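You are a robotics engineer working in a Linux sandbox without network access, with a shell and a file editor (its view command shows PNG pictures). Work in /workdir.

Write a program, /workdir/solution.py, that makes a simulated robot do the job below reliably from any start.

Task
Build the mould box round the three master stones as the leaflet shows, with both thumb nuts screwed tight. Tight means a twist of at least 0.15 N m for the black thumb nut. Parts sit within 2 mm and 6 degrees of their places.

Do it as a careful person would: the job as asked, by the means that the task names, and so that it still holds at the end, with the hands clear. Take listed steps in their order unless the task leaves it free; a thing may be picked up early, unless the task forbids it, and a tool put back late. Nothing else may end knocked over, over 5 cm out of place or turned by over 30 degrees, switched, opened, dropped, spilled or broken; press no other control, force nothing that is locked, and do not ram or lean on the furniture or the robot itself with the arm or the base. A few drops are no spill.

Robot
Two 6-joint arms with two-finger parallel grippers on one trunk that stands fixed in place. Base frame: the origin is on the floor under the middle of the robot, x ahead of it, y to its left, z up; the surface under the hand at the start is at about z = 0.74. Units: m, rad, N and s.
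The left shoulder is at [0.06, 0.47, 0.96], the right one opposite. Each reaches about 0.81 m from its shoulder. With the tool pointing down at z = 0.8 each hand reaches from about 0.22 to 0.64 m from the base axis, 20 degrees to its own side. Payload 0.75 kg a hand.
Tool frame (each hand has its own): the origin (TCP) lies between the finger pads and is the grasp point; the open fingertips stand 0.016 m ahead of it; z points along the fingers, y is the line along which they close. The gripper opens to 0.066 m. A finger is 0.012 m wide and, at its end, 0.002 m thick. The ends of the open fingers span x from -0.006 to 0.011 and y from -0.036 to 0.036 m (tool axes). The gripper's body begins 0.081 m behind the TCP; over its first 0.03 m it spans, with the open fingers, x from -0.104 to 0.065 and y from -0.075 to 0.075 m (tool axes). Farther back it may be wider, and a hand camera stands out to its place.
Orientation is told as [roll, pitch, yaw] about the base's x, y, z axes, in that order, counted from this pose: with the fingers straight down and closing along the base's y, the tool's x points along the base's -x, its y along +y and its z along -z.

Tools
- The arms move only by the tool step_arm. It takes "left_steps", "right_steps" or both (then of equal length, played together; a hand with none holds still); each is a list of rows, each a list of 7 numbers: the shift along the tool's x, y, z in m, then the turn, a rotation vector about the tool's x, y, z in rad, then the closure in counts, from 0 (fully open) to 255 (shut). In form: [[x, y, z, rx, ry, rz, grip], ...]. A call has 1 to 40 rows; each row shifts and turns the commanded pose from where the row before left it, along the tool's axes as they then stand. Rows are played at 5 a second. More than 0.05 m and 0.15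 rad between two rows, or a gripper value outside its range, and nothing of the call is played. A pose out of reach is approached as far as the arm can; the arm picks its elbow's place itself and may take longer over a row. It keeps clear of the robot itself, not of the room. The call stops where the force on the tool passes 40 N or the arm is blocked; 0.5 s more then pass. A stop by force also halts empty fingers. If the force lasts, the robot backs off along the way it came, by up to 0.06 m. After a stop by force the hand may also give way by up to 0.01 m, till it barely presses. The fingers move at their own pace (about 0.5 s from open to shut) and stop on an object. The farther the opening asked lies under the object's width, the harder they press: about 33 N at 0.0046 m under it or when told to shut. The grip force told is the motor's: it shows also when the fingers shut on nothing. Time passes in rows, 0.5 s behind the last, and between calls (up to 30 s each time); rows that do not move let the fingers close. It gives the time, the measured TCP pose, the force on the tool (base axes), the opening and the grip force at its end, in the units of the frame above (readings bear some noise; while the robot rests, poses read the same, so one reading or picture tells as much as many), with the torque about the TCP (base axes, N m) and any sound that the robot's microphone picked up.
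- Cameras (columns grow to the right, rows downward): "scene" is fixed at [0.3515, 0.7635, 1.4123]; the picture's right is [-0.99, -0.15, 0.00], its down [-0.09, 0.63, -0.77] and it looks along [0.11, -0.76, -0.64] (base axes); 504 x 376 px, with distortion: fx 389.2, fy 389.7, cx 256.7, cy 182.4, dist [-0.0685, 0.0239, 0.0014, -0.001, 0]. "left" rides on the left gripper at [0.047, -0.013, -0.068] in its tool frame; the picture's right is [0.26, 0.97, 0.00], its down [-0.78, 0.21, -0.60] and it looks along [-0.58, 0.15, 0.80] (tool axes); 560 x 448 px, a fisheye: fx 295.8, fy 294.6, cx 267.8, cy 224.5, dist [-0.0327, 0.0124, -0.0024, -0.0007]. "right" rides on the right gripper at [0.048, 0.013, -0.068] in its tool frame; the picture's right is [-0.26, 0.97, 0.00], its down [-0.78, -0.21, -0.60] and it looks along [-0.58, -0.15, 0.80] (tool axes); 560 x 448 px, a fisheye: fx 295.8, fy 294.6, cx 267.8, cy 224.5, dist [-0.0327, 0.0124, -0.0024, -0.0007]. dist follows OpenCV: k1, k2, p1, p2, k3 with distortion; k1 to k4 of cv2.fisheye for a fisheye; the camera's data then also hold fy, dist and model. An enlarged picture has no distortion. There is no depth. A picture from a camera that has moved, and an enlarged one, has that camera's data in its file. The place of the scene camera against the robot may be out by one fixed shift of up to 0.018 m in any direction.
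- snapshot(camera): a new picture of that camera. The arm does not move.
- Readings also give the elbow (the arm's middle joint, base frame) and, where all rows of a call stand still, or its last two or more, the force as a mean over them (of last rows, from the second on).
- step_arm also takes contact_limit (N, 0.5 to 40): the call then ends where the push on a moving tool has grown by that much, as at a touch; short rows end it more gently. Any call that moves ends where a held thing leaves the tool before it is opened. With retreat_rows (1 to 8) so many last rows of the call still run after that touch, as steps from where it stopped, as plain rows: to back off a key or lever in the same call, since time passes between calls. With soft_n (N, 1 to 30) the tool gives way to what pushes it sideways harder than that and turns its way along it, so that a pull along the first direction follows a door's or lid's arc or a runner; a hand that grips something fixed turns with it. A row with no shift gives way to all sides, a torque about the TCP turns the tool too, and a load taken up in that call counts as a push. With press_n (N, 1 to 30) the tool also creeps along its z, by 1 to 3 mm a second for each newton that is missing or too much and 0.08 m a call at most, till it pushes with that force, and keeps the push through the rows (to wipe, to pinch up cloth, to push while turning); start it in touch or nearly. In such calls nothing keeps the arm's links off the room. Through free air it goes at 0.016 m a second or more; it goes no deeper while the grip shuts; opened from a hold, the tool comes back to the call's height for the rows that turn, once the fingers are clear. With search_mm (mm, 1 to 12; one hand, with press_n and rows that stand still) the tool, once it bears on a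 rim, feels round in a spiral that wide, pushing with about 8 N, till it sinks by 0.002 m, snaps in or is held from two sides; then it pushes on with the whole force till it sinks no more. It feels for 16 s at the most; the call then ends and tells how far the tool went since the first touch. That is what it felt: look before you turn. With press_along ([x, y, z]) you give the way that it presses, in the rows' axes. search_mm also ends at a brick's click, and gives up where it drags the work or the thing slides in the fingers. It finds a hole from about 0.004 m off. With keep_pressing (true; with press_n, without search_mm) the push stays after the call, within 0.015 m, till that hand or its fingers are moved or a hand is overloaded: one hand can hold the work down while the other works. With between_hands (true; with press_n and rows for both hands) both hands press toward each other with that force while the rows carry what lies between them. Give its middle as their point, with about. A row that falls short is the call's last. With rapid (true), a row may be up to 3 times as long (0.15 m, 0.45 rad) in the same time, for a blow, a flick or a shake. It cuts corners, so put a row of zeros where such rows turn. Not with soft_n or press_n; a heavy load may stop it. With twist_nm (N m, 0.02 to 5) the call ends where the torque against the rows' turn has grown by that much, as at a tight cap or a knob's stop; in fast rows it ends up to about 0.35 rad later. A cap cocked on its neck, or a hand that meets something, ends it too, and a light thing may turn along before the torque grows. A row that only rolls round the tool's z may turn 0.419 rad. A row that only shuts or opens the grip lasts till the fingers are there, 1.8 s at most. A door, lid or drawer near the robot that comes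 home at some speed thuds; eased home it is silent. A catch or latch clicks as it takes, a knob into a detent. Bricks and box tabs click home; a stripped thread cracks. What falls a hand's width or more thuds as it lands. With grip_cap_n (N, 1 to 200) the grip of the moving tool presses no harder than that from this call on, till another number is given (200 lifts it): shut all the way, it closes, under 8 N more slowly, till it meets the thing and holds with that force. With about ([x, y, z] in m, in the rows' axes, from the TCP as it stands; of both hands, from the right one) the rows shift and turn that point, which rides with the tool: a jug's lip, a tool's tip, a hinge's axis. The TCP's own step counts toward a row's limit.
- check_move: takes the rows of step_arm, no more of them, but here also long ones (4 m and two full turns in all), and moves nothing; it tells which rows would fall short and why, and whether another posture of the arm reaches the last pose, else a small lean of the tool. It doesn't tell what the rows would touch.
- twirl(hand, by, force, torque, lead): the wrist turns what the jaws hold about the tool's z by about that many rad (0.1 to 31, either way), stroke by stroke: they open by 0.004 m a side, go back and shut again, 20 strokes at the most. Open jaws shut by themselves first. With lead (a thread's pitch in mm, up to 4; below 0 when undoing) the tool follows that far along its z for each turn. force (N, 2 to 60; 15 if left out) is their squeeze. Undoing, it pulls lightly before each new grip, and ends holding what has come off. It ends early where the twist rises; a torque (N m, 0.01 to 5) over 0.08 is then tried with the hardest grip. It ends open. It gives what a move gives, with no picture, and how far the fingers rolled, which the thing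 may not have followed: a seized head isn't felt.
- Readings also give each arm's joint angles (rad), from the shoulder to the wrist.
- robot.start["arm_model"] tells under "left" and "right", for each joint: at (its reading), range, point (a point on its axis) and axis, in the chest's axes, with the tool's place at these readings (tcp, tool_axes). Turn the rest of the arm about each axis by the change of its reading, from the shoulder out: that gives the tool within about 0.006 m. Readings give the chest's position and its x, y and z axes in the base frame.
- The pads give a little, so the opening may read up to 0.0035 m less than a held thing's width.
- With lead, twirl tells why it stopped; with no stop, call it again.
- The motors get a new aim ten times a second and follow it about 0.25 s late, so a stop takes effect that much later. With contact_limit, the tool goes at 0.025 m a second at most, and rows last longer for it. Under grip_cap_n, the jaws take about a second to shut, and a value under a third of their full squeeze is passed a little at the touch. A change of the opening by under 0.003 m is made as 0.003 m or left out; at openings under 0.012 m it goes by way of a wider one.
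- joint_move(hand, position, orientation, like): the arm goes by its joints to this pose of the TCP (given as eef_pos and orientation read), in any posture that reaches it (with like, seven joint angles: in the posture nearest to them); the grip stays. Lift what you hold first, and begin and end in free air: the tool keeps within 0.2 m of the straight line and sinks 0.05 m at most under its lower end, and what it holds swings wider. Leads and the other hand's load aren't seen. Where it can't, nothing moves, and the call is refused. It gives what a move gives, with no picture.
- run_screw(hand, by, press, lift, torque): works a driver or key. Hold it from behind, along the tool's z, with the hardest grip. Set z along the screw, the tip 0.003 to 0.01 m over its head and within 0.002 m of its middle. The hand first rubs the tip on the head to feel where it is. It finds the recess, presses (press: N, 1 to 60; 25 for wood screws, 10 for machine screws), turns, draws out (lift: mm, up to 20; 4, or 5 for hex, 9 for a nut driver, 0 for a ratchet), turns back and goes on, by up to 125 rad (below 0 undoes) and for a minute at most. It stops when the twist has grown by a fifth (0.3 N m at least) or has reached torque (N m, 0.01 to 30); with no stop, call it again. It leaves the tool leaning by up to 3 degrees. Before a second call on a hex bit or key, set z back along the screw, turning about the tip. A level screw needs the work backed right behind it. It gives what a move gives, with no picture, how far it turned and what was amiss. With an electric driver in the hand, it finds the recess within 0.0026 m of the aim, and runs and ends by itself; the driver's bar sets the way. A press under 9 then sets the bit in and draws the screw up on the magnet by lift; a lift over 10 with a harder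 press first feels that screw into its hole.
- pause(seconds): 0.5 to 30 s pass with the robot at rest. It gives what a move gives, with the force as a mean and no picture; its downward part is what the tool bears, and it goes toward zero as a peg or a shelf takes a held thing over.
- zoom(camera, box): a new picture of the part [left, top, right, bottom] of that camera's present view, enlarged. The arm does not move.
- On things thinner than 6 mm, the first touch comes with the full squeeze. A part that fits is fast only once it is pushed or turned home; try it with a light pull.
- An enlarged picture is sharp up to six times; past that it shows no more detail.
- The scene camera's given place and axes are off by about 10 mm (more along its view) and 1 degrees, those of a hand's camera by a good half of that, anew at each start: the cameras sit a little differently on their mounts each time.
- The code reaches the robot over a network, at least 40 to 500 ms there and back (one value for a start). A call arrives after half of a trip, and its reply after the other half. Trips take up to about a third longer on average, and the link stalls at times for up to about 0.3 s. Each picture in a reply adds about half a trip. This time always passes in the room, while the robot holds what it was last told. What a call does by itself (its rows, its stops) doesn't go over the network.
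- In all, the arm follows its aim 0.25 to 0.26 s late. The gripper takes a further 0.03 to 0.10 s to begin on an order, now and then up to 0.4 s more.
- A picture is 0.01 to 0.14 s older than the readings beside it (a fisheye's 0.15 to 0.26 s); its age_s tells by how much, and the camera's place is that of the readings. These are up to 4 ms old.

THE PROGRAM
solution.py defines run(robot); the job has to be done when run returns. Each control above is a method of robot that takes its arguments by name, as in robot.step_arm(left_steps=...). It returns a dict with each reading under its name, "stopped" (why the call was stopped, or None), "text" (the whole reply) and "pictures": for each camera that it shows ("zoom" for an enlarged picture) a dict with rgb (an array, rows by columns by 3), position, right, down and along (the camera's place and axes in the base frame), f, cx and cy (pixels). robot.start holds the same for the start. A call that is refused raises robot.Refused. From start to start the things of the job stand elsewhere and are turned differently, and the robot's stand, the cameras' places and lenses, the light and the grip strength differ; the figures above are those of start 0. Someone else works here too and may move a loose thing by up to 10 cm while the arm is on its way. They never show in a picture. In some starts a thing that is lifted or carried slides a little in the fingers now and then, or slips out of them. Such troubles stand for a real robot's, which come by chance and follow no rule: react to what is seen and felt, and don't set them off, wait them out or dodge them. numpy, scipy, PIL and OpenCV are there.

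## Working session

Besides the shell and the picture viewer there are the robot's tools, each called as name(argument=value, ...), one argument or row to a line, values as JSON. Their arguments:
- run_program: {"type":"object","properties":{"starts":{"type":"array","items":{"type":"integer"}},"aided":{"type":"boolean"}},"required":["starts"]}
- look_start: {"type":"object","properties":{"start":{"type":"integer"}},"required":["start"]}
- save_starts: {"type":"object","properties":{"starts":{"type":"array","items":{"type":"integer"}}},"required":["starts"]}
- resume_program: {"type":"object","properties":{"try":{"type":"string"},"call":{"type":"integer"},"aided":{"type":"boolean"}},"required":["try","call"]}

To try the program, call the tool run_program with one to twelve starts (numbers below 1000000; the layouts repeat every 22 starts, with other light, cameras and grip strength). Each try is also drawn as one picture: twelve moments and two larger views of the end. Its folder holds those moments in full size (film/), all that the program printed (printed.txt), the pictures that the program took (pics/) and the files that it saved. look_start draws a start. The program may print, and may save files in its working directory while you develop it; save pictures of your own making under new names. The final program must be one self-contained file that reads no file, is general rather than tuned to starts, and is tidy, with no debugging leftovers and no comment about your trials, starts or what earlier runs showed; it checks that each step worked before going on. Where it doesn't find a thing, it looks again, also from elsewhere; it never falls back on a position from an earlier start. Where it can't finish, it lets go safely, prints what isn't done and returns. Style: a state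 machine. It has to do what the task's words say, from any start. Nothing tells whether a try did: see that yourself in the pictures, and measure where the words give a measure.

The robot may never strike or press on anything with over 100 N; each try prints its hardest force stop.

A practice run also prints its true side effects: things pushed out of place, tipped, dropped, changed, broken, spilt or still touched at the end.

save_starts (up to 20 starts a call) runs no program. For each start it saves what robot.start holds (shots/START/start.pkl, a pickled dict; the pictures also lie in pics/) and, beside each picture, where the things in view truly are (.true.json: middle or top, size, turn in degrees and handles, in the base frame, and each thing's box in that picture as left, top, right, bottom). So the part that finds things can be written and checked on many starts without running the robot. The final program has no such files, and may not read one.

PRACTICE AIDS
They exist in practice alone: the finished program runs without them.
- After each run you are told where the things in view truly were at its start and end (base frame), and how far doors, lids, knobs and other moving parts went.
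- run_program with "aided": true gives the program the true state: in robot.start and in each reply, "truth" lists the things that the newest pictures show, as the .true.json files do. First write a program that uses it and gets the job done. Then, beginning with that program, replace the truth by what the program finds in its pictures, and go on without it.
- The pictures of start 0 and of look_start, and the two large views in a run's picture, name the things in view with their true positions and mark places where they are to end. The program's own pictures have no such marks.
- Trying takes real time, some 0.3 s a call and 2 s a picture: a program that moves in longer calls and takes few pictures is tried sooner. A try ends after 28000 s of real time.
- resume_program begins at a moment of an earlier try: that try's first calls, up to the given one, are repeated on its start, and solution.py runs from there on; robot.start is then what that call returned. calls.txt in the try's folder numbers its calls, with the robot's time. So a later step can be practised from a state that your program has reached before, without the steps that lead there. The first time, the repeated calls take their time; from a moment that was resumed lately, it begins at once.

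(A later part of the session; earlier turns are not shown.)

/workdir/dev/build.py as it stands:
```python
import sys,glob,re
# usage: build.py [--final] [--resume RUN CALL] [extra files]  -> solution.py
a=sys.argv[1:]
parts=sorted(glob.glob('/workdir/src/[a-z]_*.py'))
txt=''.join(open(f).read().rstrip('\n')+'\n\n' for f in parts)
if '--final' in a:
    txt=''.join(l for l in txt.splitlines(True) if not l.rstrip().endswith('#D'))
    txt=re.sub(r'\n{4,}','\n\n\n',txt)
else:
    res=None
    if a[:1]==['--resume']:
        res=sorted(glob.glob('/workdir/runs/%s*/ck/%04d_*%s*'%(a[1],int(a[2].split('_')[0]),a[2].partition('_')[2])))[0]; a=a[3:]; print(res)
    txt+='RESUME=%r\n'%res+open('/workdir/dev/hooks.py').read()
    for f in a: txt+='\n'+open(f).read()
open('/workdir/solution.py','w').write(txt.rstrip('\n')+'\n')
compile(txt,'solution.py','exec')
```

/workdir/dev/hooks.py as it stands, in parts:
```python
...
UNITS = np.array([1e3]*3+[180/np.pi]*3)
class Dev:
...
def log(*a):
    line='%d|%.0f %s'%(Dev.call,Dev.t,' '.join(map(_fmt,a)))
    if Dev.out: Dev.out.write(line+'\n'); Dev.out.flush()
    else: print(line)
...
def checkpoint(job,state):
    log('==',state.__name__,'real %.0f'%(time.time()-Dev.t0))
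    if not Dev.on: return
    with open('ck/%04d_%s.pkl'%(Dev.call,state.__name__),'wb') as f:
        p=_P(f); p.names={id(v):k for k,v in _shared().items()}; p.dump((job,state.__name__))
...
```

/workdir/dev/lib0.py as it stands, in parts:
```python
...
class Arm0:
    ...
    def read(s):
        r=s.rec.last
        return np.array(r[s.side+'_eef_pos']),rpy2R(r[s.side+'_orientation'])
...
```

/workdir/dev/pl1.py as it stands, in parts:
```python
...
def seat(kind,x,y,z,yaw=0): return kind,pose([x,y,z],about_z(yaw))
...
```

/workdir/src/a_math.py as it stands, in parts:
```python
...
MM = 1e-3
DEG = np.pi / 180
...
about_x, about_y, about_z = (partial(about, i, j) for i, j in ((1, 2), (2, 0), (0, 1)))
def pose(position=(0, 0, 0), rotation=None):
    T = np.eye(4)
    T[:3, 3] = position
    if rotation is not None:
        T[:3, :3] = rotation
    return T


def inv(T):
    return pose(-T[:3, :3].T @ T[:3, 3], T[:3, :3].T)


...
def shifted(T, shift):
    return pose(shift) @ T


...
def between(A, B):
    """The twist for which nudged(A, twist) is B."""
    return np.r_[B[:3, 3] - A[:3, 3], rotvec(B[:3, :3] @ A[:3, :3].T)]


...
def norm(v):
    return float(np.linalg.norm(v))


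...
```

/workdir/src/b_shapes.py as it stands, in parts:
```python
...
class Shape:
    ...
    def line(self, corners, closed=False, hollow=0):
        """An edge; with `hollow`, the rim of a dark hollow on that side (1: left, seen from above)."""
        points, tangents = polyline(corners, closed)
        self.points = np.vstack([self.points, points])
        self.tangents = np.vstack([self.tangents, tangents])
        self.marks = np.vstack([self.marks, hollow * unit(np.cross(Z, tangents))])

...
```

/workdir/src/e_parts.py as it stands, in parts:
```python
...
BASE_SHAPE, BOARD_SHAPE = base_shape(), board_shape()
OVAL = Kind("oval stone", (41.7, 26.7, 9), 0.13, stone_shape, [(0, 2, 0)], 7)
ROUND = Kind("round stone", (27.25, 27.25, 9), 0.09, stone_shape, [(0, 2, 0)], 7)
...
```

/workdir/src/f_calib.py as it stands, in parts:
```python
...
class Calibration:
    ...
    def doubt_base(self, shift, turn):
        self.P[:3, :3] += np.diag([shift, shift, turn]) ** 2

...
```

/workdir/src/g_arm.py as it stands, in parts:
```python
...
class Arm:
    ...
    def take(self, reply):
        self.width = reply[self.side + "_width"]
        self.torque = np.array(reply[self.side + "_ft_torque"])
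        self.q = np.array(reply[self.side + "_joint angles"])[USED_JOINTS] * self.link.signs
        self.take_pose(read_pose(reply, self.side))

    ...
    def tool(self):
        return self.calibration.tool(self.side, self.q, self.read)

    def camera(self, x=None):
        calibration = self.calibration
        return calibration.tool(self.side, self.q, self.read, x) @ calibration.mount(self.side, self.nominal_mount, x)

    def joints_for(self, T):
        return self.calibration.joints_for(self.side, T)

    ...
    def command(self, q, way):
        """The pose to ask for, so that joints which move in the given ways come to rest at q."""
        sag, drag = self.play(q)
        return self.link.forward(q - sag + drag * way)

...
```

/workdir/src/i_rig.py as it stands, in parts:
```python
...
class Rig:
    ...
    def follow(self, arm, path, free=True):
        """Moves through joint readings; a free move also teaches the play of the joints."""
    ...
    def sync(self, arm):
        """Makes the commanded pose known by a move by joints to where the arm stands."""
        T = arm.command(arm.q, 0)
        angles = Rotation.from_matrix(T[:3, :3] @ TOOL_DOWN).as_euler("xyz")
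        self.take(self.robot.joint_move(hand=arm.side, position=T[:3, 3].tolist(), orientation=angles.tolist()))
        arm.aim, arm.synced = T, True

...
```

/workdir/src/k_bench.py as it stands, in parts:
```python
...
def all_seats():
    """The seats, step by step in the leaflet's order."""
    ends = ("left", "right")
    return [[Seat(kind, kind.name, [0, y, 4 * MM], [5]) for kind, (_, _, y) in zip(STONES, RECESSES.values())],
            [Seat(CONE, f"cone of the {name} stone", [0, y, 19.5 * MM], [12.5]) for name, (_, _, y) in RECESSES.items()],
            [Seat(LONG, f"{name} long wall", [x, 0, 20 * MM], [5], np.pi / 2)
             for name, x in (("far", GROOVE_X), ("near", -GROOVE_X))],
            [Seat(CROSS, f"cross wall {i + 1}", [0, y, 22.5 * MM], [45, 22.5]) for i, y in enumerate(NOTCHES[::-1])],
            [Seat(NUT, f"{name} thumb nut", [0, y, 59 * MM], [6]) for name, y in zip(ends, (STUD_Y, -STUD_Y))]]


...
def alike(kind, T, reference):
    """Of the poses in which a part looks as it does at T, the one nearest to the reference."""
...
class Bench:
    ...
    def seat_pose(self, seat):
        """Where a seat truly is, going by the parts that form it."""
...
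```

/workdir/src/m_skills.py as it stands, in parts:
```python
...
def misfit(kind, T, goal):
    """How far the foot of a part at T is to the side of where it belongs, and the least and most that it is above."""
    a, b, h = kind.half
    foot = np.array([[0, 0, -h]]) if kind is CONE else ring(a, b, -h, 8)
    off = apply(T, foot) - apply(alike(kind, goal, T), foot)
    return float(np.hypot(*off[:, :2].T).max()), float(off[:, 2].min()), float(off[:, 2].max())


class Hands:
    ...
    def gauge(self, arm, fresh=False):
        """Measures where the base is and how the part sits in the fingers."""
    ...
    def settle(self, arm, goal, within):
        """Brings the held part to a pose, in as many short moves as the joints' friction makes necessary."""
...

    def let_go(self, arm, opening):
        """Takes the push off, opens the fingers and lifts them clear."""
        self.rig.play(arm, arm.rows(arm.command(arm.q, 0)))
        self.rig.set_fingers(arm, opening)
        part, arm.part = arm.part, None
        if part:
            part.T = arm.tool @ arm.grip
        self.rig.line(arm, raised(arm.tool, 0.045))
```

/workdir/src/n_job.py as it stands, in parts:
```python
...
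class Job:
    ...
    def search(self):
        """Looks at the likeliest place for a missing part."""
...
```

```bash
cd /workdir; head -20 /tmp/top.txt | cut -c1-110; cat > dev/L.sh <<'EOF'
#!/bin/bash
# L.sh run_start from to  : condensed log
awk -F'|' -v a=${2:-0} -v b=${3:-99999} '$1+0>=a && $1+0<=b' /workdir/runs/$1*/log.txt | grep -vE "${4:- (found|locate|fingers|costs) }" | cut -c1-190
EOF
chmod +x dev/L.sh; dev/L.sh 017_start1 60 130
```

```text
%Cpu(s):  4.9 us,  2.4 sy,  0.0 ni, 92.7 id,  0.0 wa,  0.0 hi,  0.0 si,  0.0 st 
  443 root      20   0   43828  30132   5548 S   5.0   0.7   1:26.50 python3.13
%Cpu(s):  0.2 us,  0.1 sy,  0.0 ni, 99.2 id,  0.0 wa,  0.0 hi,  0.0 si,  0.4 st 
  443 root      20   0   43828  30132   5548 S   0.5   0.7   1:26.60 python3.13
%Cpu(s): 25.9 us,  3.5 sy,  0.0 ni, 62.1 id,  0.0 wa,  0.0 hi,  0.1 si,  8.3 st 
 4163 agent     20   0  542108 156064  63440 R  14.2   3.8   0:02.85 python3.13
 4180 agent     20   0  548632 162564  63412 S  14.2   4.0   0:02.84 python3.13
 4188 agent     20   0  540332 154296  63436 S  13.9   3.8   0:02.78 python3.13
 4185 agent     20   0  541520 155320  63308 R  10.8   3.8   0:02.17 python3.13
  443 root      20   0   43828  30132   5548 S   0.6   0.7   1:26.73 python3.13
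 4160 agent     20   0   18972  15312   8816 S   0.6   0.4   0:00.13 python3.13
 4181 agent     20   0   19032  15292   8732 S   0.6   0.4   0:00.12 python3.13
 4183 agent     20   0   19032  15312   8756 S   0.6   0.4   0:00.12 python3.13
 4175 agent     20   0   18952  15292   8796 S   0.5   0.4   0:00.10 python3.13
%Cpu(s): 32.8 us,  1.9 sy,  0.0 ni, 60.1 id,  0.0 wa,  0.0 hi,  0.2 si,  5.0 st 
 4188 agent     20   0  505604 119800  63500 S  20.8   2.9   0:06.94 python3.13
 4180 agent     20   0  541908 156020  63412 S  16.5   3.8   0:06.15 python3.13
 4185 agent     20   0  549484 163520  63308 R  15.2   4.0   0:05.22 python3.13
 4163 agent     20   0  505116 119224  63440 S  13.3   2.9   0:05.52 python3.13
  443 root      20   0   43828  30132   5548 S   0.6   0.7   1:26.85 python3.13
61|135 gauge [0.1 -0.1 0.1 -0.1 0.4 -0.1] 0.59 [0.2 -0.0 0.1 -0.2 0.6 -0.3] 0.60
61|135 INSERT 1 [0.1 7.8 8.4] [0.1 -0.1 8.1 0.1 0.3 0.0]
62|138 settle [1.9 1.1 1.6]
63|139 settle [0.7 0.5 0.5]
64|141 settle [0.6 0.2 0.3]
65|143 settle [0.8 -0.1 0.1]
66|144 push [1.7 2.4 2.9]
67|146 home [3.2 1.8 2.9]
69|146 gauge [0.2 0.1 -0.2 -0.1 0.2 0.1] 0.55 [0.3 0.0 -0.3 -0.2 0.9 -0.1] 0.57
69|146 INSERT 2 [2.4 2.7 3.5] [1.5 -1.3 3.1 -0.7 0.3 0.6]
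70|149 settle [0.8 -1.5 -1.4]
71|151 settle [0.8 -0.7 -0.4]
72|152 settle [1.7 1.1 1.2]
73|154 settle [1.1 -0.1 -0.0]
74|156 push [2.5 2.6 3.0]
75|160 wiggle [1.9 2.6 3.1]
77|160 gauge [0.2 -0.0 -0.1 0.0 0.2 -0.1] 0.55 [0.3 -0.1 -0.1 0.2 0.6 -0.1] 0.54
77|160 INSERT 3 [1.7 3.1 3.6] [0.3 -1.4 3.3 -0.6 -0.1 0.2]
78|163 settle [0.9 -1.2 -1.0]
79|165 settle [0.9 0.1 0.3]
80|166 settle [0.5 0.0 0.2]
81|168 push [1.5 2.6 3.0]
82|172 wiggle [1.3 2.5 2.7]
83|174 home [2.1 2.2 2.8]
85|174 gauge [-0.1 0.0 -0.0 -0.0 0.2 -0.2] 0.58 [0.0 -0.0 -0.2 -0.0 0.6 -0.5] 0.58
85|174 INSERT 4 [2.4 3.0 3.7] [1.5 -1.3 3.3 -0.8 0.2 0.6]
86|177 settle [1.5 1.3 1.4]
87|178 settle [1.5 0.1 0.4]
88|180 settle [0.8 0.4 0.6]
89|182 settle [0.7 -0.6 -0.5]
90|184 push [1.4 2.2 2.4]
91|186 home [2.5 2.2 2.9]
93|186 gauge [-0.3 0.2 0.4 0.2 0.1 -0.0] 0.58 [-0.5 0.1 0.7 0.5 0.6 0.8] 0.61
93|186 INSERT 5 [3.5 2.8 3.1] [3.1 0.1 3.0 -0.2 0.1 -0.7]
94|188 settle [1.1 -1.6 -1.3]
95|190 settle [0.9 0.3 0.3]
96|192 settle [0.7 -0.3 -0.1]
97|193 settle [1.7 1.1 1.6]
98|195 push [1.0 2.6 3.0]
99|197 home [2.7 2.5 3.2]
101|197 gauge [0.2 -0.0 -0.1 -0.1 0.0 -0.1] 0.58 [0.2 -0.0 -0.1 -0.1 0.1 -0.3] 0.58
101|197 INSERT 6 [2.9 2.8 3.6] [2.1 -1.4 3.2 -0.6 -0.4 0.6]
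102|200 settle [0.8 -2.2 -1.7]
103|202 settle [0.8 -0.5 -0.4]
104|204 settle [0.9 0.8 0.9]
105|205 settle [1.1 0.4 0.7]
106|207 push [1.8 2.0 2.2]
107|209 home [2.3 1.6 2.4]
109|209 gauge [-0.0 -0.0 0.0 0.1 0.1 -0.1] 0.57 [-0.1 -0.0 0.2 0.5 0.6 0.2] 0.57
109|209 INSERT 7 [2.6 2.3 2.6] [2.4 0.6 2.4 -0.4 0.1 -0.3]
110|212 settle [1.0 -0.1 0.1]
111|214 settle [1.0 0.0 0.2]
112|215 settle [1.1 0.2 0.4]
113|217 settle [0.7 -0.1 0.0]
114|219 push [0.8 2.3 2.6]
115|221 home [2.9 2.1 3.2]
117|221 gauge [0.1 0.0 -0.2 -0.0 0.0 -0.0] 0.60 [0.1 0.0 -0.2 -0.1 0.2 -0.1] 0.62
117|221 INSERT 8 [2.8 2.8 3.6] [2.1 -1.3 3.2 -0.7 -0.4 0.5]
118|223 settle [1.0 0.3 0.7]
119|225 settle [0.9 -0.7 -0.3]
120|227 settle [0.7 0.5 0.8]
121|228 settle [0.5 0.3 0.4]
122|230 push [1.1 3.3 3.8]
123|234 wiggle [1.0 2.7 3.1]
125|234 gauge [-0.2 -0.0 0.0 0.0 -0.2 -0.1] 0.57 [-0.2 -0.0 0.1 -0.0 -0.4 0.0] 0.58
125|234 INSERT 9 [1.7 3.1 4.3] [1.4 0.4 3.7 -0.1 -0.8 0.2]
126|237 settle [1.2 -0.8 -0.7]
127|239 settle [1.4 1.3 1.7]
128|240 settle [0.2 0.0 0.1]
129|242 push [0.9 2.7 3.0]
130|244 home [2.4 2.7 3.5]
130|244 SETBACK the oval stone doesn't go in
130|244 == recover real 229
```

```bash
cd /workdir; dev/L.sh 017_start7 0 400 " (found|locate|fingers|costs|settle|gauge|sight|width) |== (app|gra|car|ins|cho|rel)"; echo; dev/L.sh 017_start2 100 400 " (found|locate|fingers|settle|gauge) " | tail -32
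```

```text
0|0 == find_base real 0
5|9 base 0.76 [0.5 0.0 0.0]
5|9 == survey real 5
26|57 leg right oval stone <330.9 -294.5 758.3 tilt0/-1 yaw-16> to None <3.6 0.0 15.0 tilt180/0 yaw180>
31|67 grasp [0.0 -0.5 0.1 -0.1 -0.0 0.0]
36|78 == lay_down real 52
42|85 leg left oval stone <340.2 -148.6 758.6 tilt0/-155 yaw-60> to oval stone <-5.2 0.0 14.5 tilt142/0 yaw180>
48|103 grasp [-1.5 -0.1 -0.5 0.2 0.2 -0.2]
55|112 INSERT 0 [2.0 24.2 25.1] [1.5 1.3 24.6 -0.6 0.4 -0.2]
61|119 INSERT 1 [2.9 6.7 7.1] [2.3 1.4 6.9 0.1 0.2 0.5]
65|126 push [0.3 0.9 0.9]
66|127 home [1.3 0.7 1.0]
68|127 INSERT 2 [1.7 0.2 1.3] [1.2 -0.6 0.8 0.3 -0.7 0.3]
73|132 VERIFY oval stone [1.3 -0.6 -0.1] 0.40
73|132 leg right small stone <303.8 -64.5 756.7 tilt0/-28 yaw44> to small stone <8.8 0.0 12.3 tilt155/180 yaw180>
79|151 grasp [0.1 0.2 1.1 0.2 0.0 0.1]
86|163 INSERT 0 [1.4 22.0 22.2] [1.0 0.8 22.1 0.1 -0.2 0.2]
92|170 INSERT 1 [1.1 6.6 6.7] [1.0 -0.4 6.6 0.1 -0.0 -0.2]
97|178 push [1.2 0.6 0.9]
98|179 home [2.6 0.8 1.2]
100|179 INSERT 2 [1.8 0.4 1.5] [0.6 1.3 1.0 0.9 -0.8 -0.4]
104|186 push [1.3 1.2 1.4]
105|188 home [2.5 0.7 1.3]
107|188 INSERT 3 [1.5 0.8 1.6] [0.9 0.9 1.2 0.3 -0.7 -0.2]
112|196 push [0.9 1.2 1.3]
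113|197 home [2.5 0.8 1.2]
115|197 INSERT 4 [1.9 0.9 1.6] [1.1 1.3 1.3 0.5 -0.5 -0.1]
120|205 push [0.3 2.0 2.1]
121|207 home [2.2 0.3 0.6]
123|207 INSERT 5 [2.3 -0.8 3.4] [1.5 0.8 1.3 -0.3 -3.8 -0.3]
128|215 push [1.0 1.6 1.6]
129|217 home [1.1 1.1 1.3]
131|217 INSERT 6 [1.4 0.1 2.4] [0.8 0.6 1.2 0.3 -2.0 -0.4]
134|222 push [0.2 2.5 2.7]
135|224 home [1.2 0.9 1.1]
137|224 INSERT 7 [2.1 -0.6 3.4] [1.5 0.5 1.3 0.1 -3.5 0.0]
139|228 push [1.0 2.3 2.5]
140|229 home [1.4 0.6 0.9]
142|229 INSERT 8 [1.5 -0.8 2.5] [0.6 0.6 0.8 0.1 -2.9 -0.5]
144|233 push [1.4 1.2 1.4]
145|235 home [1.1 -0.8 -0.7]
147|235 INSERT 9 [0.8 -0.6 -0.3] [0.3 0.5 -0.5 0.4 0.1 0.3]
152|240 VERIFY small stone [0.7 -1.1 -0.4] 0.82
152|240 leg right round stone <513.0 -393.9 756.2 tilt20/-86 yaw-68> to round stone <-1.1 0.0 15.4 tilt160/0 yaw180>
157|257 grasp [1.1 0.2 0.7 -0.0 0.0 0.2]
164|268 INSERT 0 [0.7 14.9 17.0] [-0.9 -0.6 16.0 1.3 -1.9 0.2]
166|272 push [0.3 1.6 1.7]
167|273 home [1.9 -1.0 -0.7]
169|273 INSERT 1 [0.9 -0.7 -0.7] [0.4 0.8 -0.7 -0.1 0.0 -0.2]
174|278 VERIFY round stone [1.3 -0.9 -0.4] 0.57
174|278 leg left cone <538.1 317.9 767.8 tilt0/-143 yaw-60> to cone of the small stone <-5.2 0.0 22.5 tilt142/0 yaw180>
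179|294 grasp [-0.7 -1.2 -0.5 -0.3 0.2 0.0]
186|304 INSERT 0 [1.1 28.6 28.6] [0.9 0.4 28.6 -0.3 -0.3 0.1]
189|306 INSERT 1 [0.5 14.8 14.8] [0.5 0.1 14.8 -0.4 -0.1 -0.0]
193|313 push [1.5 13.0 13.0]
194|317 wiggle [1.6 11.0 11.0]
196|317 INSERT 2 [0.7 11.3 11.3] [-0.0 -1.0 11.3 1.0 0.4 0.1]
199|322 push [1.7 12.9 12.9]
200|326 wiggle [0.5 6.6 6.6]
201|328 home [1.1 -0.2 -0.2]
203|328 INSERT 3 [1.1 -0.2 -0.2] [0.7 -1.1 -0.2 0.6 0.3 -0.1]
208|333 VERIFY cone of the small stone [1.3 -0.1 -0.1] 1.79
208|333 leg left cone <593.5 417.7 758.9 tilt0/168 yaw-20> to cone of the round stone <-1.1 0.0 23.4 tilt160/0 yaw180>
212|342 grasp [0.2 -0.4 0.6 0.0 -0.1 -0.2]
219|351 INSERT 0 [2.1 29.0 29.0] [0.8 1.9 29.0 0.3 -0.1 -0.0]
225|358 INSERT 1 [1.3 14.7 14.7] [-1.1 0.7 14.7 0.2 -0.2 -0.1]
228|363 push [0.3 8.4 8.4]
229|365 home [0.9 -0.6 -0.6]
231|365 INSERT 2 [0.6 -0.6 -0.6] [-0.0 -0.6 -0.6 -0.2 -0.2 0.2]
236|370 VERIFY cone of the round stone [0.8 -0.4 -0.4] 0.51
236|370 leg left cone <459.3 418.9 758.7 tilt0/-115 yaw-40> to cone of the oval stone <1.3 0.0 23.4 tilt170/0 yaw180>
240|378 grasp [0.1 -1.2 0.6 -0.1 0.1 0.1]
247|387 INSERT 0 [1.3 29.5 29.5] [-0.8 1.0 29.5 0.3 -0.1 -0.2]
250|390 INSERT 1 [0.3 14.1 14.1] [-0.4 0.0 14.1 -0.1 -0.2 -0.2]
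255|398 push [0.3 7.4 7.4]
256|400 home [0.8 -0.6 -0.6]
258|400 INSERT 2 [0.5 -0.8 -0.8] [0.4 -0.2 -0.8 0.2 -0.1 -0.1]
263|404 VERIFY cone of the oval stone [0.4 -0.1 -0.1] 0.28
263|404 leg left long wall <446.2 217.4 774.0 tilt0/0 yaw0> to far long wall <-25.2 0.0 23.5 tilt142/0 yaw180>
266|414 grasp [0.2 0.1 -0.8 -0.3 0.0 0.3]
274|428 INSERT 0 [0.6 23.6 26.1] [-0.2 -0.3 24.9 0.5 -0.1 -0.2]
278|432 INSERT 1 [0.2 6.5 6.7] [0.0 -0.1 6.6 0.0 0.0 0.1]
283|440 push [1.5 4.6 6.2]
284|444 wiggle [2.1 4.6 6.2]
286|444 INSERT 2 [4.1 5.0 5.9] [1.5 -1.2 5.4 -0.2 -0.6 -0.9]
291|452 push [2.2 4.8 5.7]
292|456 wiggle [2.6 4.2 6.5]
294|456 INSERT 3 [2.7 4.4 6.1] [1.8 -1.4 5.2 -0.3 -0.5 0.1]
297|462 push [1.7 4.7 5.7]
298|465 wiggle [3.1 4.4 6.3]
300|465 INSERT 4 [3.2 4.4 5.8] [2.3 -1.3 5.1 -0.3 -0.3 0.2]
304|472 push [2.8 4.6 6.1]
305|476 wiggle [2.5 4.3 6.5]
307|476 INSERT 5 [2.3 4.4 6.3] [1.5 -0.4 5.4 -0.4 -0.4 0.2]
312|484 push [1.5 4.7 6.0]
313|488 wiggle [3.0 4.3 6.3]
315|488 INSERT 6 [3.1 4.0 6.2] [1.7 -1.7 5.1 -0.4 -0.3 0.3]
320|496 push [2.1 4.2 6.5]
321|500 wiggle [2.9 4.0 6.9]
323|500 INSERT 7 [2.9 4.5 6.4] [2.1 -0.4 5.4 -0.4 -0.4 0.2]
326|506 push [1.7 4.7 6.1]
327|510 wiggle [2.5 5.0 6.2]
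329|510 INSERT 8 [3.0 4.7 6.1] [2.4 -0.4 5.4 -0.3 -0.6 0.1]
334|518 push [1.5 2.7 3.1]
335|522 wiggle [1.2 0.2 0.3]
336|523 home [1.8 -0.1 0.8]
338|523 INSERT 9 [1.6 0.1 0.2] [0.2 -1.2 0.2 0.0 -0.2 -0.3]
342|528 VERIFY far long wall [0.7 -0.8 -0.2] 0.37
342|528 leg left long wall <445.9 262.5 774.0 tilt0/0 yaw0> to near long wall <1.3 0.0 24.4 tilt170/0 yaw180>
345|537 grasp [-0.3 0.2 -0.8 0.1 0.2 0.2]
347|541 STOPPED stopped in row 6 (left hand): the held thing left the tool; the commanded pose is now the measured one _elbow: [-0.0089, -0.4861, 1.2582]
left joints allow a turn about the tool's z of: [3.665, -2.269]
chest position: [0.0, 0.0, 0.9601]
chest axes: [[1.0, 0.0, 0.0], [0.0, 1.0, 0.0], [0.0, 0.0, 1.0]]
stopped in row 6 (left hand): the held thing left the tool; the commanded pose is now the measured one
347|541 SETBACK the left arm was stopped
347|541 == recover real 593

108|190 leg right small stone <291.7 -180.3 755.5 tilt17/176 yaw118> to small stone <8.8 0.0 12.3 tilt155/180 yaw180>
111|196 sight small stone [-0.0 0.5 -0.6 1.3 -2.9 0.5] 0.64
111|196 == grasp real 146
113|201 grasp [-0.1 3.9 35.8 2.0 -0.3 0.8]
114|203 width 0.00
114|203 SETBACK the small stone is not in the fingers
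114|203 == recover real 149
117|207 == choose real 151
117|207 == search real 151
119|210 == choose real 154
119|210 costs round stone [[4.2]]
119|210 costs small stone [[6.2]]
119|210 == approach real 154
119|210 leg right small stone <291.6 -180.8 755.0 tilt17/168 yaw114> to small stone <-6.6 0.0 13.7 tilt135/0 yaw180>
122|217 sight small stone [-0.1 0.7 -0.0 2.6 -1.7 -0.4] 0.48
122|217 == grasp real 159
124|222 grasp [-1.7 -2.1 32.2 -0.5 0.3 0.3]
125|224 width 0.00
125|224 SETBACK the small stone is not in the fingers
125|224 == recover real 163
128|228 == choose real 164
128|228 == search real 164
130|234 == choose real 168
130|234 costs round stone [[4.2]]
130|234 costs small stone [[6.9]]
130|234 == approach real 168
130|234 leg right small stone <291.8 -180.4 754.7 tilt17/177 yaw114> to small stone <10.4 0.0 10.6 tilt145/180 yaw180>
133|239 sight small stone [-0.7 -0.2 -0.2 -0.3 -1.2 0.7] 0.66
133|239 == grasp real 172
135|244 grasp [-10.1 3.4 68.7 2.2 -0.3 1.8]
136|246 width 0.00
136|246 SETBACK the small stone is not in the fingers
```

```bash
cd /workdir; cat > dev/rp.py <<'EOF'
import pickle,sys,glob,re
d=glob.glob('/workdir/runs/%s*'%sys.argv[1])[0]; want=eval('['+sys.argv[2]+']'); pat=sys.argv[3] if len(sys.argv)>3 else '.'
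f=open(d+'/replies.pkl','rb')
while True:
    try: c,n,kw,r=pickle.load(f)
    except EOFError: break
    if c in want: print('--',c,n,{k:(len(v) if isinstance(v,list) and len(v)>4 else v) for k,v in kw.items()}); print('\n'.join(l for l in r['text'].splitlines() if re.search(pat,l) and not l.startswith('chest')))
EOF
python dev/rp.py 017_start2 109,112,113,135 '^(?!left)' ; python dev/rp.py 017_start7 346,347 '^(?!right)'; grep -h "SETBACK\|STOPPED" runs/017_start0/log.txt;  dev/L.sh 017_start0 120 190 " (found|locate|fingers|costs|settle|sight|width) " | head -30
```

```text
-- 109 step_arm {'right_steps': 22}
t: 195.7
right_eef_pos: [0.2708, -0.1803, 0.8468]
right_orientation: [-0.3, 0.597, 1.964]
right_force: [3.1, 10.6, -1.9]
right_ft_torque: [-0.36, -0.16, -0.13]
right_width: 0.057
right_finger_force: 0.1
right_joint angles: [1.267, 0.393, 0.0, 1.955, -0.672, 1.166, -0.4]
right_elbow: [0.111, -0.308, 1.2151]
right joints allow a turn about the tool's z of: [3.316, -2.618]
-- 112 step_arm {'right_steps': 11}
t: 199.3
right_eef_pos: [0.2821, -0.1715, 0.8023]
right_orientation: [-0.337, 0.572, 1.896]
right_force: [1.0, 1.1, -1.8]
right_ft_torque: [0.35, 0.06, 0.24]
right_width: 0.057
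right_finger_force: 0.1
right_joint angles: [1.244, 0.524, 0.0, 1.916, -0.709, 1.077, -0.286]
right_elbow: [0.125, -0.2791, 1.1899]
right joints allow a turn about the tool's z of: [3.316, 0.0]
-- 113 step_arm {'right_steps': 7}
t: 201.3
right_eef_pos: [0.2831, -0.1705, 0.8008]
right_orientation: [-0.339, 0.567, 1.892]
right_force: [3.3, 6.3, -5.5]
right_ft_torque: [0.35, 0.05, 0.16]
right_width: 0.057
right_finger_force: 0.0
right_joint angles: [1.241, 0.529, 0.0, 1.913, -0.709, 1.073, -0.283]
right_elbow: [0.126, -0.2779, 1.189]
right joints allow a turn about the tool's z of: [3.316, 0.0]
-- 135 step_arm {'right_steps': 11}
t: 244.3
right_eef_pos: [0.2724, -0.1697, 0.8324]
right_orientation: [-0.408, 0.727, 1.819]
right_force: [-5.5, -12.3, 4.6]
right_ft_torque: [-0.31, 0.02, -0.28]
right_width: 0.057
right_finger_force: 0.1
right_joint angles: [1.312, 0.543, 0.0, 1.838, -0.73, 1.309, -0.265]
right_elbow: [0.113, -0.271, 1.186]
right hand out of reach, approached as far as the arm can: row 9 (row 9: the arm would meet the robot's body; short by 0.007 m and 0.0 rad)
right joints allow a turn about the tool's z of: [3.316, 0.0]
-- 346 step_arm {'left_steps': [[0.0, 0.0, 0.0, 0.0, 0.0, 0.0, 255.0], [0.0, 0.0, 0.0, 0.0, 0.0, 0.0, 255.0]]}
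t: 538.2
left_eef_pos: [0.4444, 0.2601, 0.7954]
left_orientation: [-0.009, -0.171, 0.047]
left_force: [2.2, -1.0, 0.9]
left_mean force: [2.9, -1.08, -1.12]
left_ft_torque: [-0.3, -0.39, -0.08]
left_width: 0.0053
left_finger_force: 23.6
left_joint angles: [0.539, 0.478, 0.0, 1.854, -0.141, 0.667, 0.689]
left_elbow: [0.224, 0.3724, 1.1989]
left joints allow a turn about the tool's z of: [3.665, -2.269]
-- 347 step_arm {'left_steps': 8}
t: 540.6
left_eef_pos: [0.4439, 0.2604, 0.845]
left_orientation: [-0.007, -0.174, 0.049]
left_force: [2.5, -2.1, 2.3]
left_ft_torque: [0.21, 0.42, 0.07]
left_width: 0.0
left_finger_force: 17.4
left_joint angles: [0.541, 0.372, 0.0, 1.827, -0.126, 0.798, 0.67]
left_elbow: [0.201, 0.3851, 1.218]
left joints allow a turn about the tool's z of: [3.665, -2.269]
stopped in row 6 (left hand): the held thing left the tool; the commanded pose is now the measured one
187|282 SETBACK the round stone doesn't go in
121|201 gauge [-0.1 -0.0 -0.0 0.1 -0.0 -0.1] 0.71 [-0.1 -0.0 -0.0 0.2 -0.0 -0.0] 0.72
121|201 INSERT 1 [0.6 5.4 5.6] [-0.3 -0.5 5.5 -0.2 -0.1 0.2]
126|209 push [0.5 2.3 2.5]
127|210 home [1.1 1.7 2.0]
129|210 gauge [0.5 0.2 -0.3 0.0 -0.5 -0.0] 0.77 [0.5 0.2 -0.3 0.3 -0.6 0.3] 0.77
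129|210 INSERT 2 [1.4 1.5 2.3] [0.4 1.2 1.9 0.7 -0.6 -0.1]
134|218 push [0.7 2.6 2.6]
135|219 home [1.0 2.1 2.4]
137|219 gauge [-0.1 -0.1 -0.0 -0.0 0.1 -0.0] 0.76 [-0.1 -0.1 0.0 0.0 0.1 0.0] 0.77
137|219 INSERT 3 [1.3 2.2 2.5] [1.1 0.7 2.4 0.2 -0.2 -0.1]
140|224 push [0.4 3.4 3.4]
141|228 wiggle [0.6 2.9 3.1]
143|228 gauge [-0.2 0.0 0.3 -0.1 0.3 0.0] 0.71 [-0.2 0.0 0.3 -0.2 0.4 -0.0] 0.72
143|228 INSERT 4 [1.3 2.8 3.1] [0.9 1.0 3.0 -0.0 0.3 0.3]
147|234 push [1.1 2.8 3.0]
148|236 home [2.4 2.0 2.5]
150|236 gauge [0.1 -0.0 -0.2 0.1 0.1 -0.0] 0.76 [0.2 -0.0 -0.2 0.2 0.1 0.2] 0.77
150|236 INSERT 5 [1.0 1.8 2.1] [0.5 0.9 2.0 0.3 -0.1 -0.1]
154|242 push [1.5 4.5 4.7]
155|246 wiggle [1.4 2.4 2.5]
156|247 home [2.7 1.5 2.0]
158|247 gauge [0.0 0.0 -0.0 -0.0 -0.0 0.0] 0.76 [0.0 0.0 -0.0 -0.1 -0.1 -0.0] 0.77
158|247 INSERT 6 [1.5 1.6 2.1] [0.7 1.3 1.8 0.5 -0.3 0.4]
163|255 push [0.9 2.4 2.7]
164|256 home [2.3 1.9 2.4]
166|256 gauge [0.0 0.0 -0.0 -0.1 -0.1 0.0] 0.76 [0.0 0.0 -0.0 -0.1 -0.1 0.0] 0.77
166|256 INSERT 7 [1.5 2.0 2.5] [1.1 0.9 2.2 0.4 -0.3 0.1]
170|262 push [1.6 2.6 2.9]
171|264 home [2.2 2.2 2.8]
173|264 gauge [-0.0 -0.0 0.0 -0.0 -0.1 0.0] 0.77 [-0.0 -0.0 0.0 -0.0 -0.1 0.0] 0.77
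```

```bash
cd /workdir; python - <<'EOF'
def sub(f,a,b,n=1):
    p='/workdir/src/'+f; s=open(p).read(); assert a in s,(f,a); open(p,'w').write(s.replace(a,b,n))
sub('e_parts.py',"stone_shape, [(0, 2, 0)], 7)","stone_shape, [(0, 4.5, 0)], 7)",3)
sub('k_bench.py',"[0, y, 19.5 * MM], [12.5])","[0, y, 18.7 * MM], [13.3])")
sub('m_skills.py','''    def let_go(self''','''    def press(self, arm, poses, depth=4 * MM):
        """Takes the held part through poses while the shoulder alone aims that much lower."""
        path = arm.joints_for(np.array(poses) @ inv(arm.grip))
        path[1:, 1] += depth / norm((arm.tool[:3, 3] - arm.link.shoulder)[:2])
        self.rig.follow(arm, path, free=False)

    def let_go(self''')
EOF
cat > dev/e3.py <<'EOF'
def experiment(job,state):
    rig,bench,hands=job.rig,job.bench,job.hands; rng=np.random.default_rng(1)
    n=int(os.getcwd().split('start')[-1]); walls=n in(7,4,3,9,8)
    if walls: bench.steps=bench.steps[2:]
    state=job.find_base
    while state!=job.insert: 
        checkpoint(job,state); state=state()
    checkpoint(job,state)
    leg=job.leg; arm,kind,seat=leg.arm,leg.part.kind,leg.station.seat; rim=seat.rims[0]
    def where(goal): return np.array(misfit(kind,arm.tool@arm.grip,goal))
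    def spiral(T,r,goal):
        ps=[shifted(T,r*np.array([np.cos(a),np.sin(a),0])) for a in rng.uniform(0,6)+np.arange(9)*np.pi/4]
        hands.press(arm,[T,T]+ps+[T]); log('  spiral',where(goal)*1e3)
    for trial in range(15):
        v='ABC'[trial%3]
        goal=alike(kind,bench.seat_pose(seat),leg.goal)
        rig.line(arm,shifted(goal,(rim+.016)*Z)@inv(arm.grip))
        if not arm.synced: rig.sync(arm); rig.line(arm,shifted(goal,(rim+.016)*Z)@inv(arm.grip))
        rig.calibration.doubt_base(1*MM,.3*DEG); hands.gauge(arm,True); t0=Dev.t; b0=rig.calibration.x[:3].copy(); g0=arm.grip
        goal=shifted(alike(kind,bench.seat_pose(seat),leg.goal),np.r_[rng.normal(0,.4,2)*MM,0]); T=shifted(goal,rim*Z)
        if v=='A':
            hands.settle(arm,shifted(T,2.5*MM*Z),.8*MM); hands.press(arm,[T,T]); log('  press',where(goal)*1e3)
            for r in(2,3.5,5):
                if where(goal)[2]<rim-2.5*MM: break
                spiral(T,r*MM,goal)
            if where(goal)[2]<rim-2.5*MM: hands.press(arm,[goal,goal])
        elif v=='B':
            out=np.sign((arm.camera()[:3,3]-goal[:3,3])@goal[:3,0]); e=np.array([out*kind.half[0],0,-kind.half[2]])
            def tipped(rise,back,h): return shifted(goal,h*Z)@pose(e-out*back*X,about_y(out*rise/(2*kind.half[0])))@pose(-e)
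            hands.settle(arm,tipped(7*MM,3*MM,rim+2.5*MM),.8*MM)
            hands.press(arm,[tipped(7*MM,3*MM,rim),tipped(7*MM,3*MM,1*MM),tipped(7*MM,3*MM,1*MM)],0); log('  dip',where(goal)*1e3)
            hands.press(arm,[tipped(7*MM,1*MM,1*MM),tipped(7*MM,-1*MM,.5*MM),tipped(4.5*MM,-1*MM,0),tipped(2*MM,-1*MM,0),goal],2*MM); log('  heel',where(goal)*1e3)
            for r in(2,3.5):
                if where(goal)[2]<rim-2.5*MM: break
                spiral(T,r*MM,goal)
        else:
            hands.settle(arm,shifted(T,2.5*MM*Z),.8*MM)
            r=rig.take(rig.robot.step_arm(**{arm.side+'_steps':[[0,0,0,0,0,0,255]]*3},press_n=6,search_mm=4,press_along=(arm.tool[:3,:3].T@-Z).tolist()))
            log('  search',where(goal)*1e3,r['stopped'],r['text'].split('1.0]]')[-1][:300].replace('\n',' ')); arm.aim=arm.command(arm.q,0); arm.synced=False
        rig.calibration.doubt_base(1*MM,.3*DEG); hands.gauge(arm,True)
        log('RESULT',kind.name,v,where(alike(kind,bench.seat_pose(seat),leg.goal))*1e3,'t %.0f'%(Dev.t-t0),'base',(rig.calibration.x[:3]-b0)*1e3,'grip',between(g0,arm.grip)*UNITS)
EOF
python dev/build.py dev/e3.py
```

```text
(no output)
```

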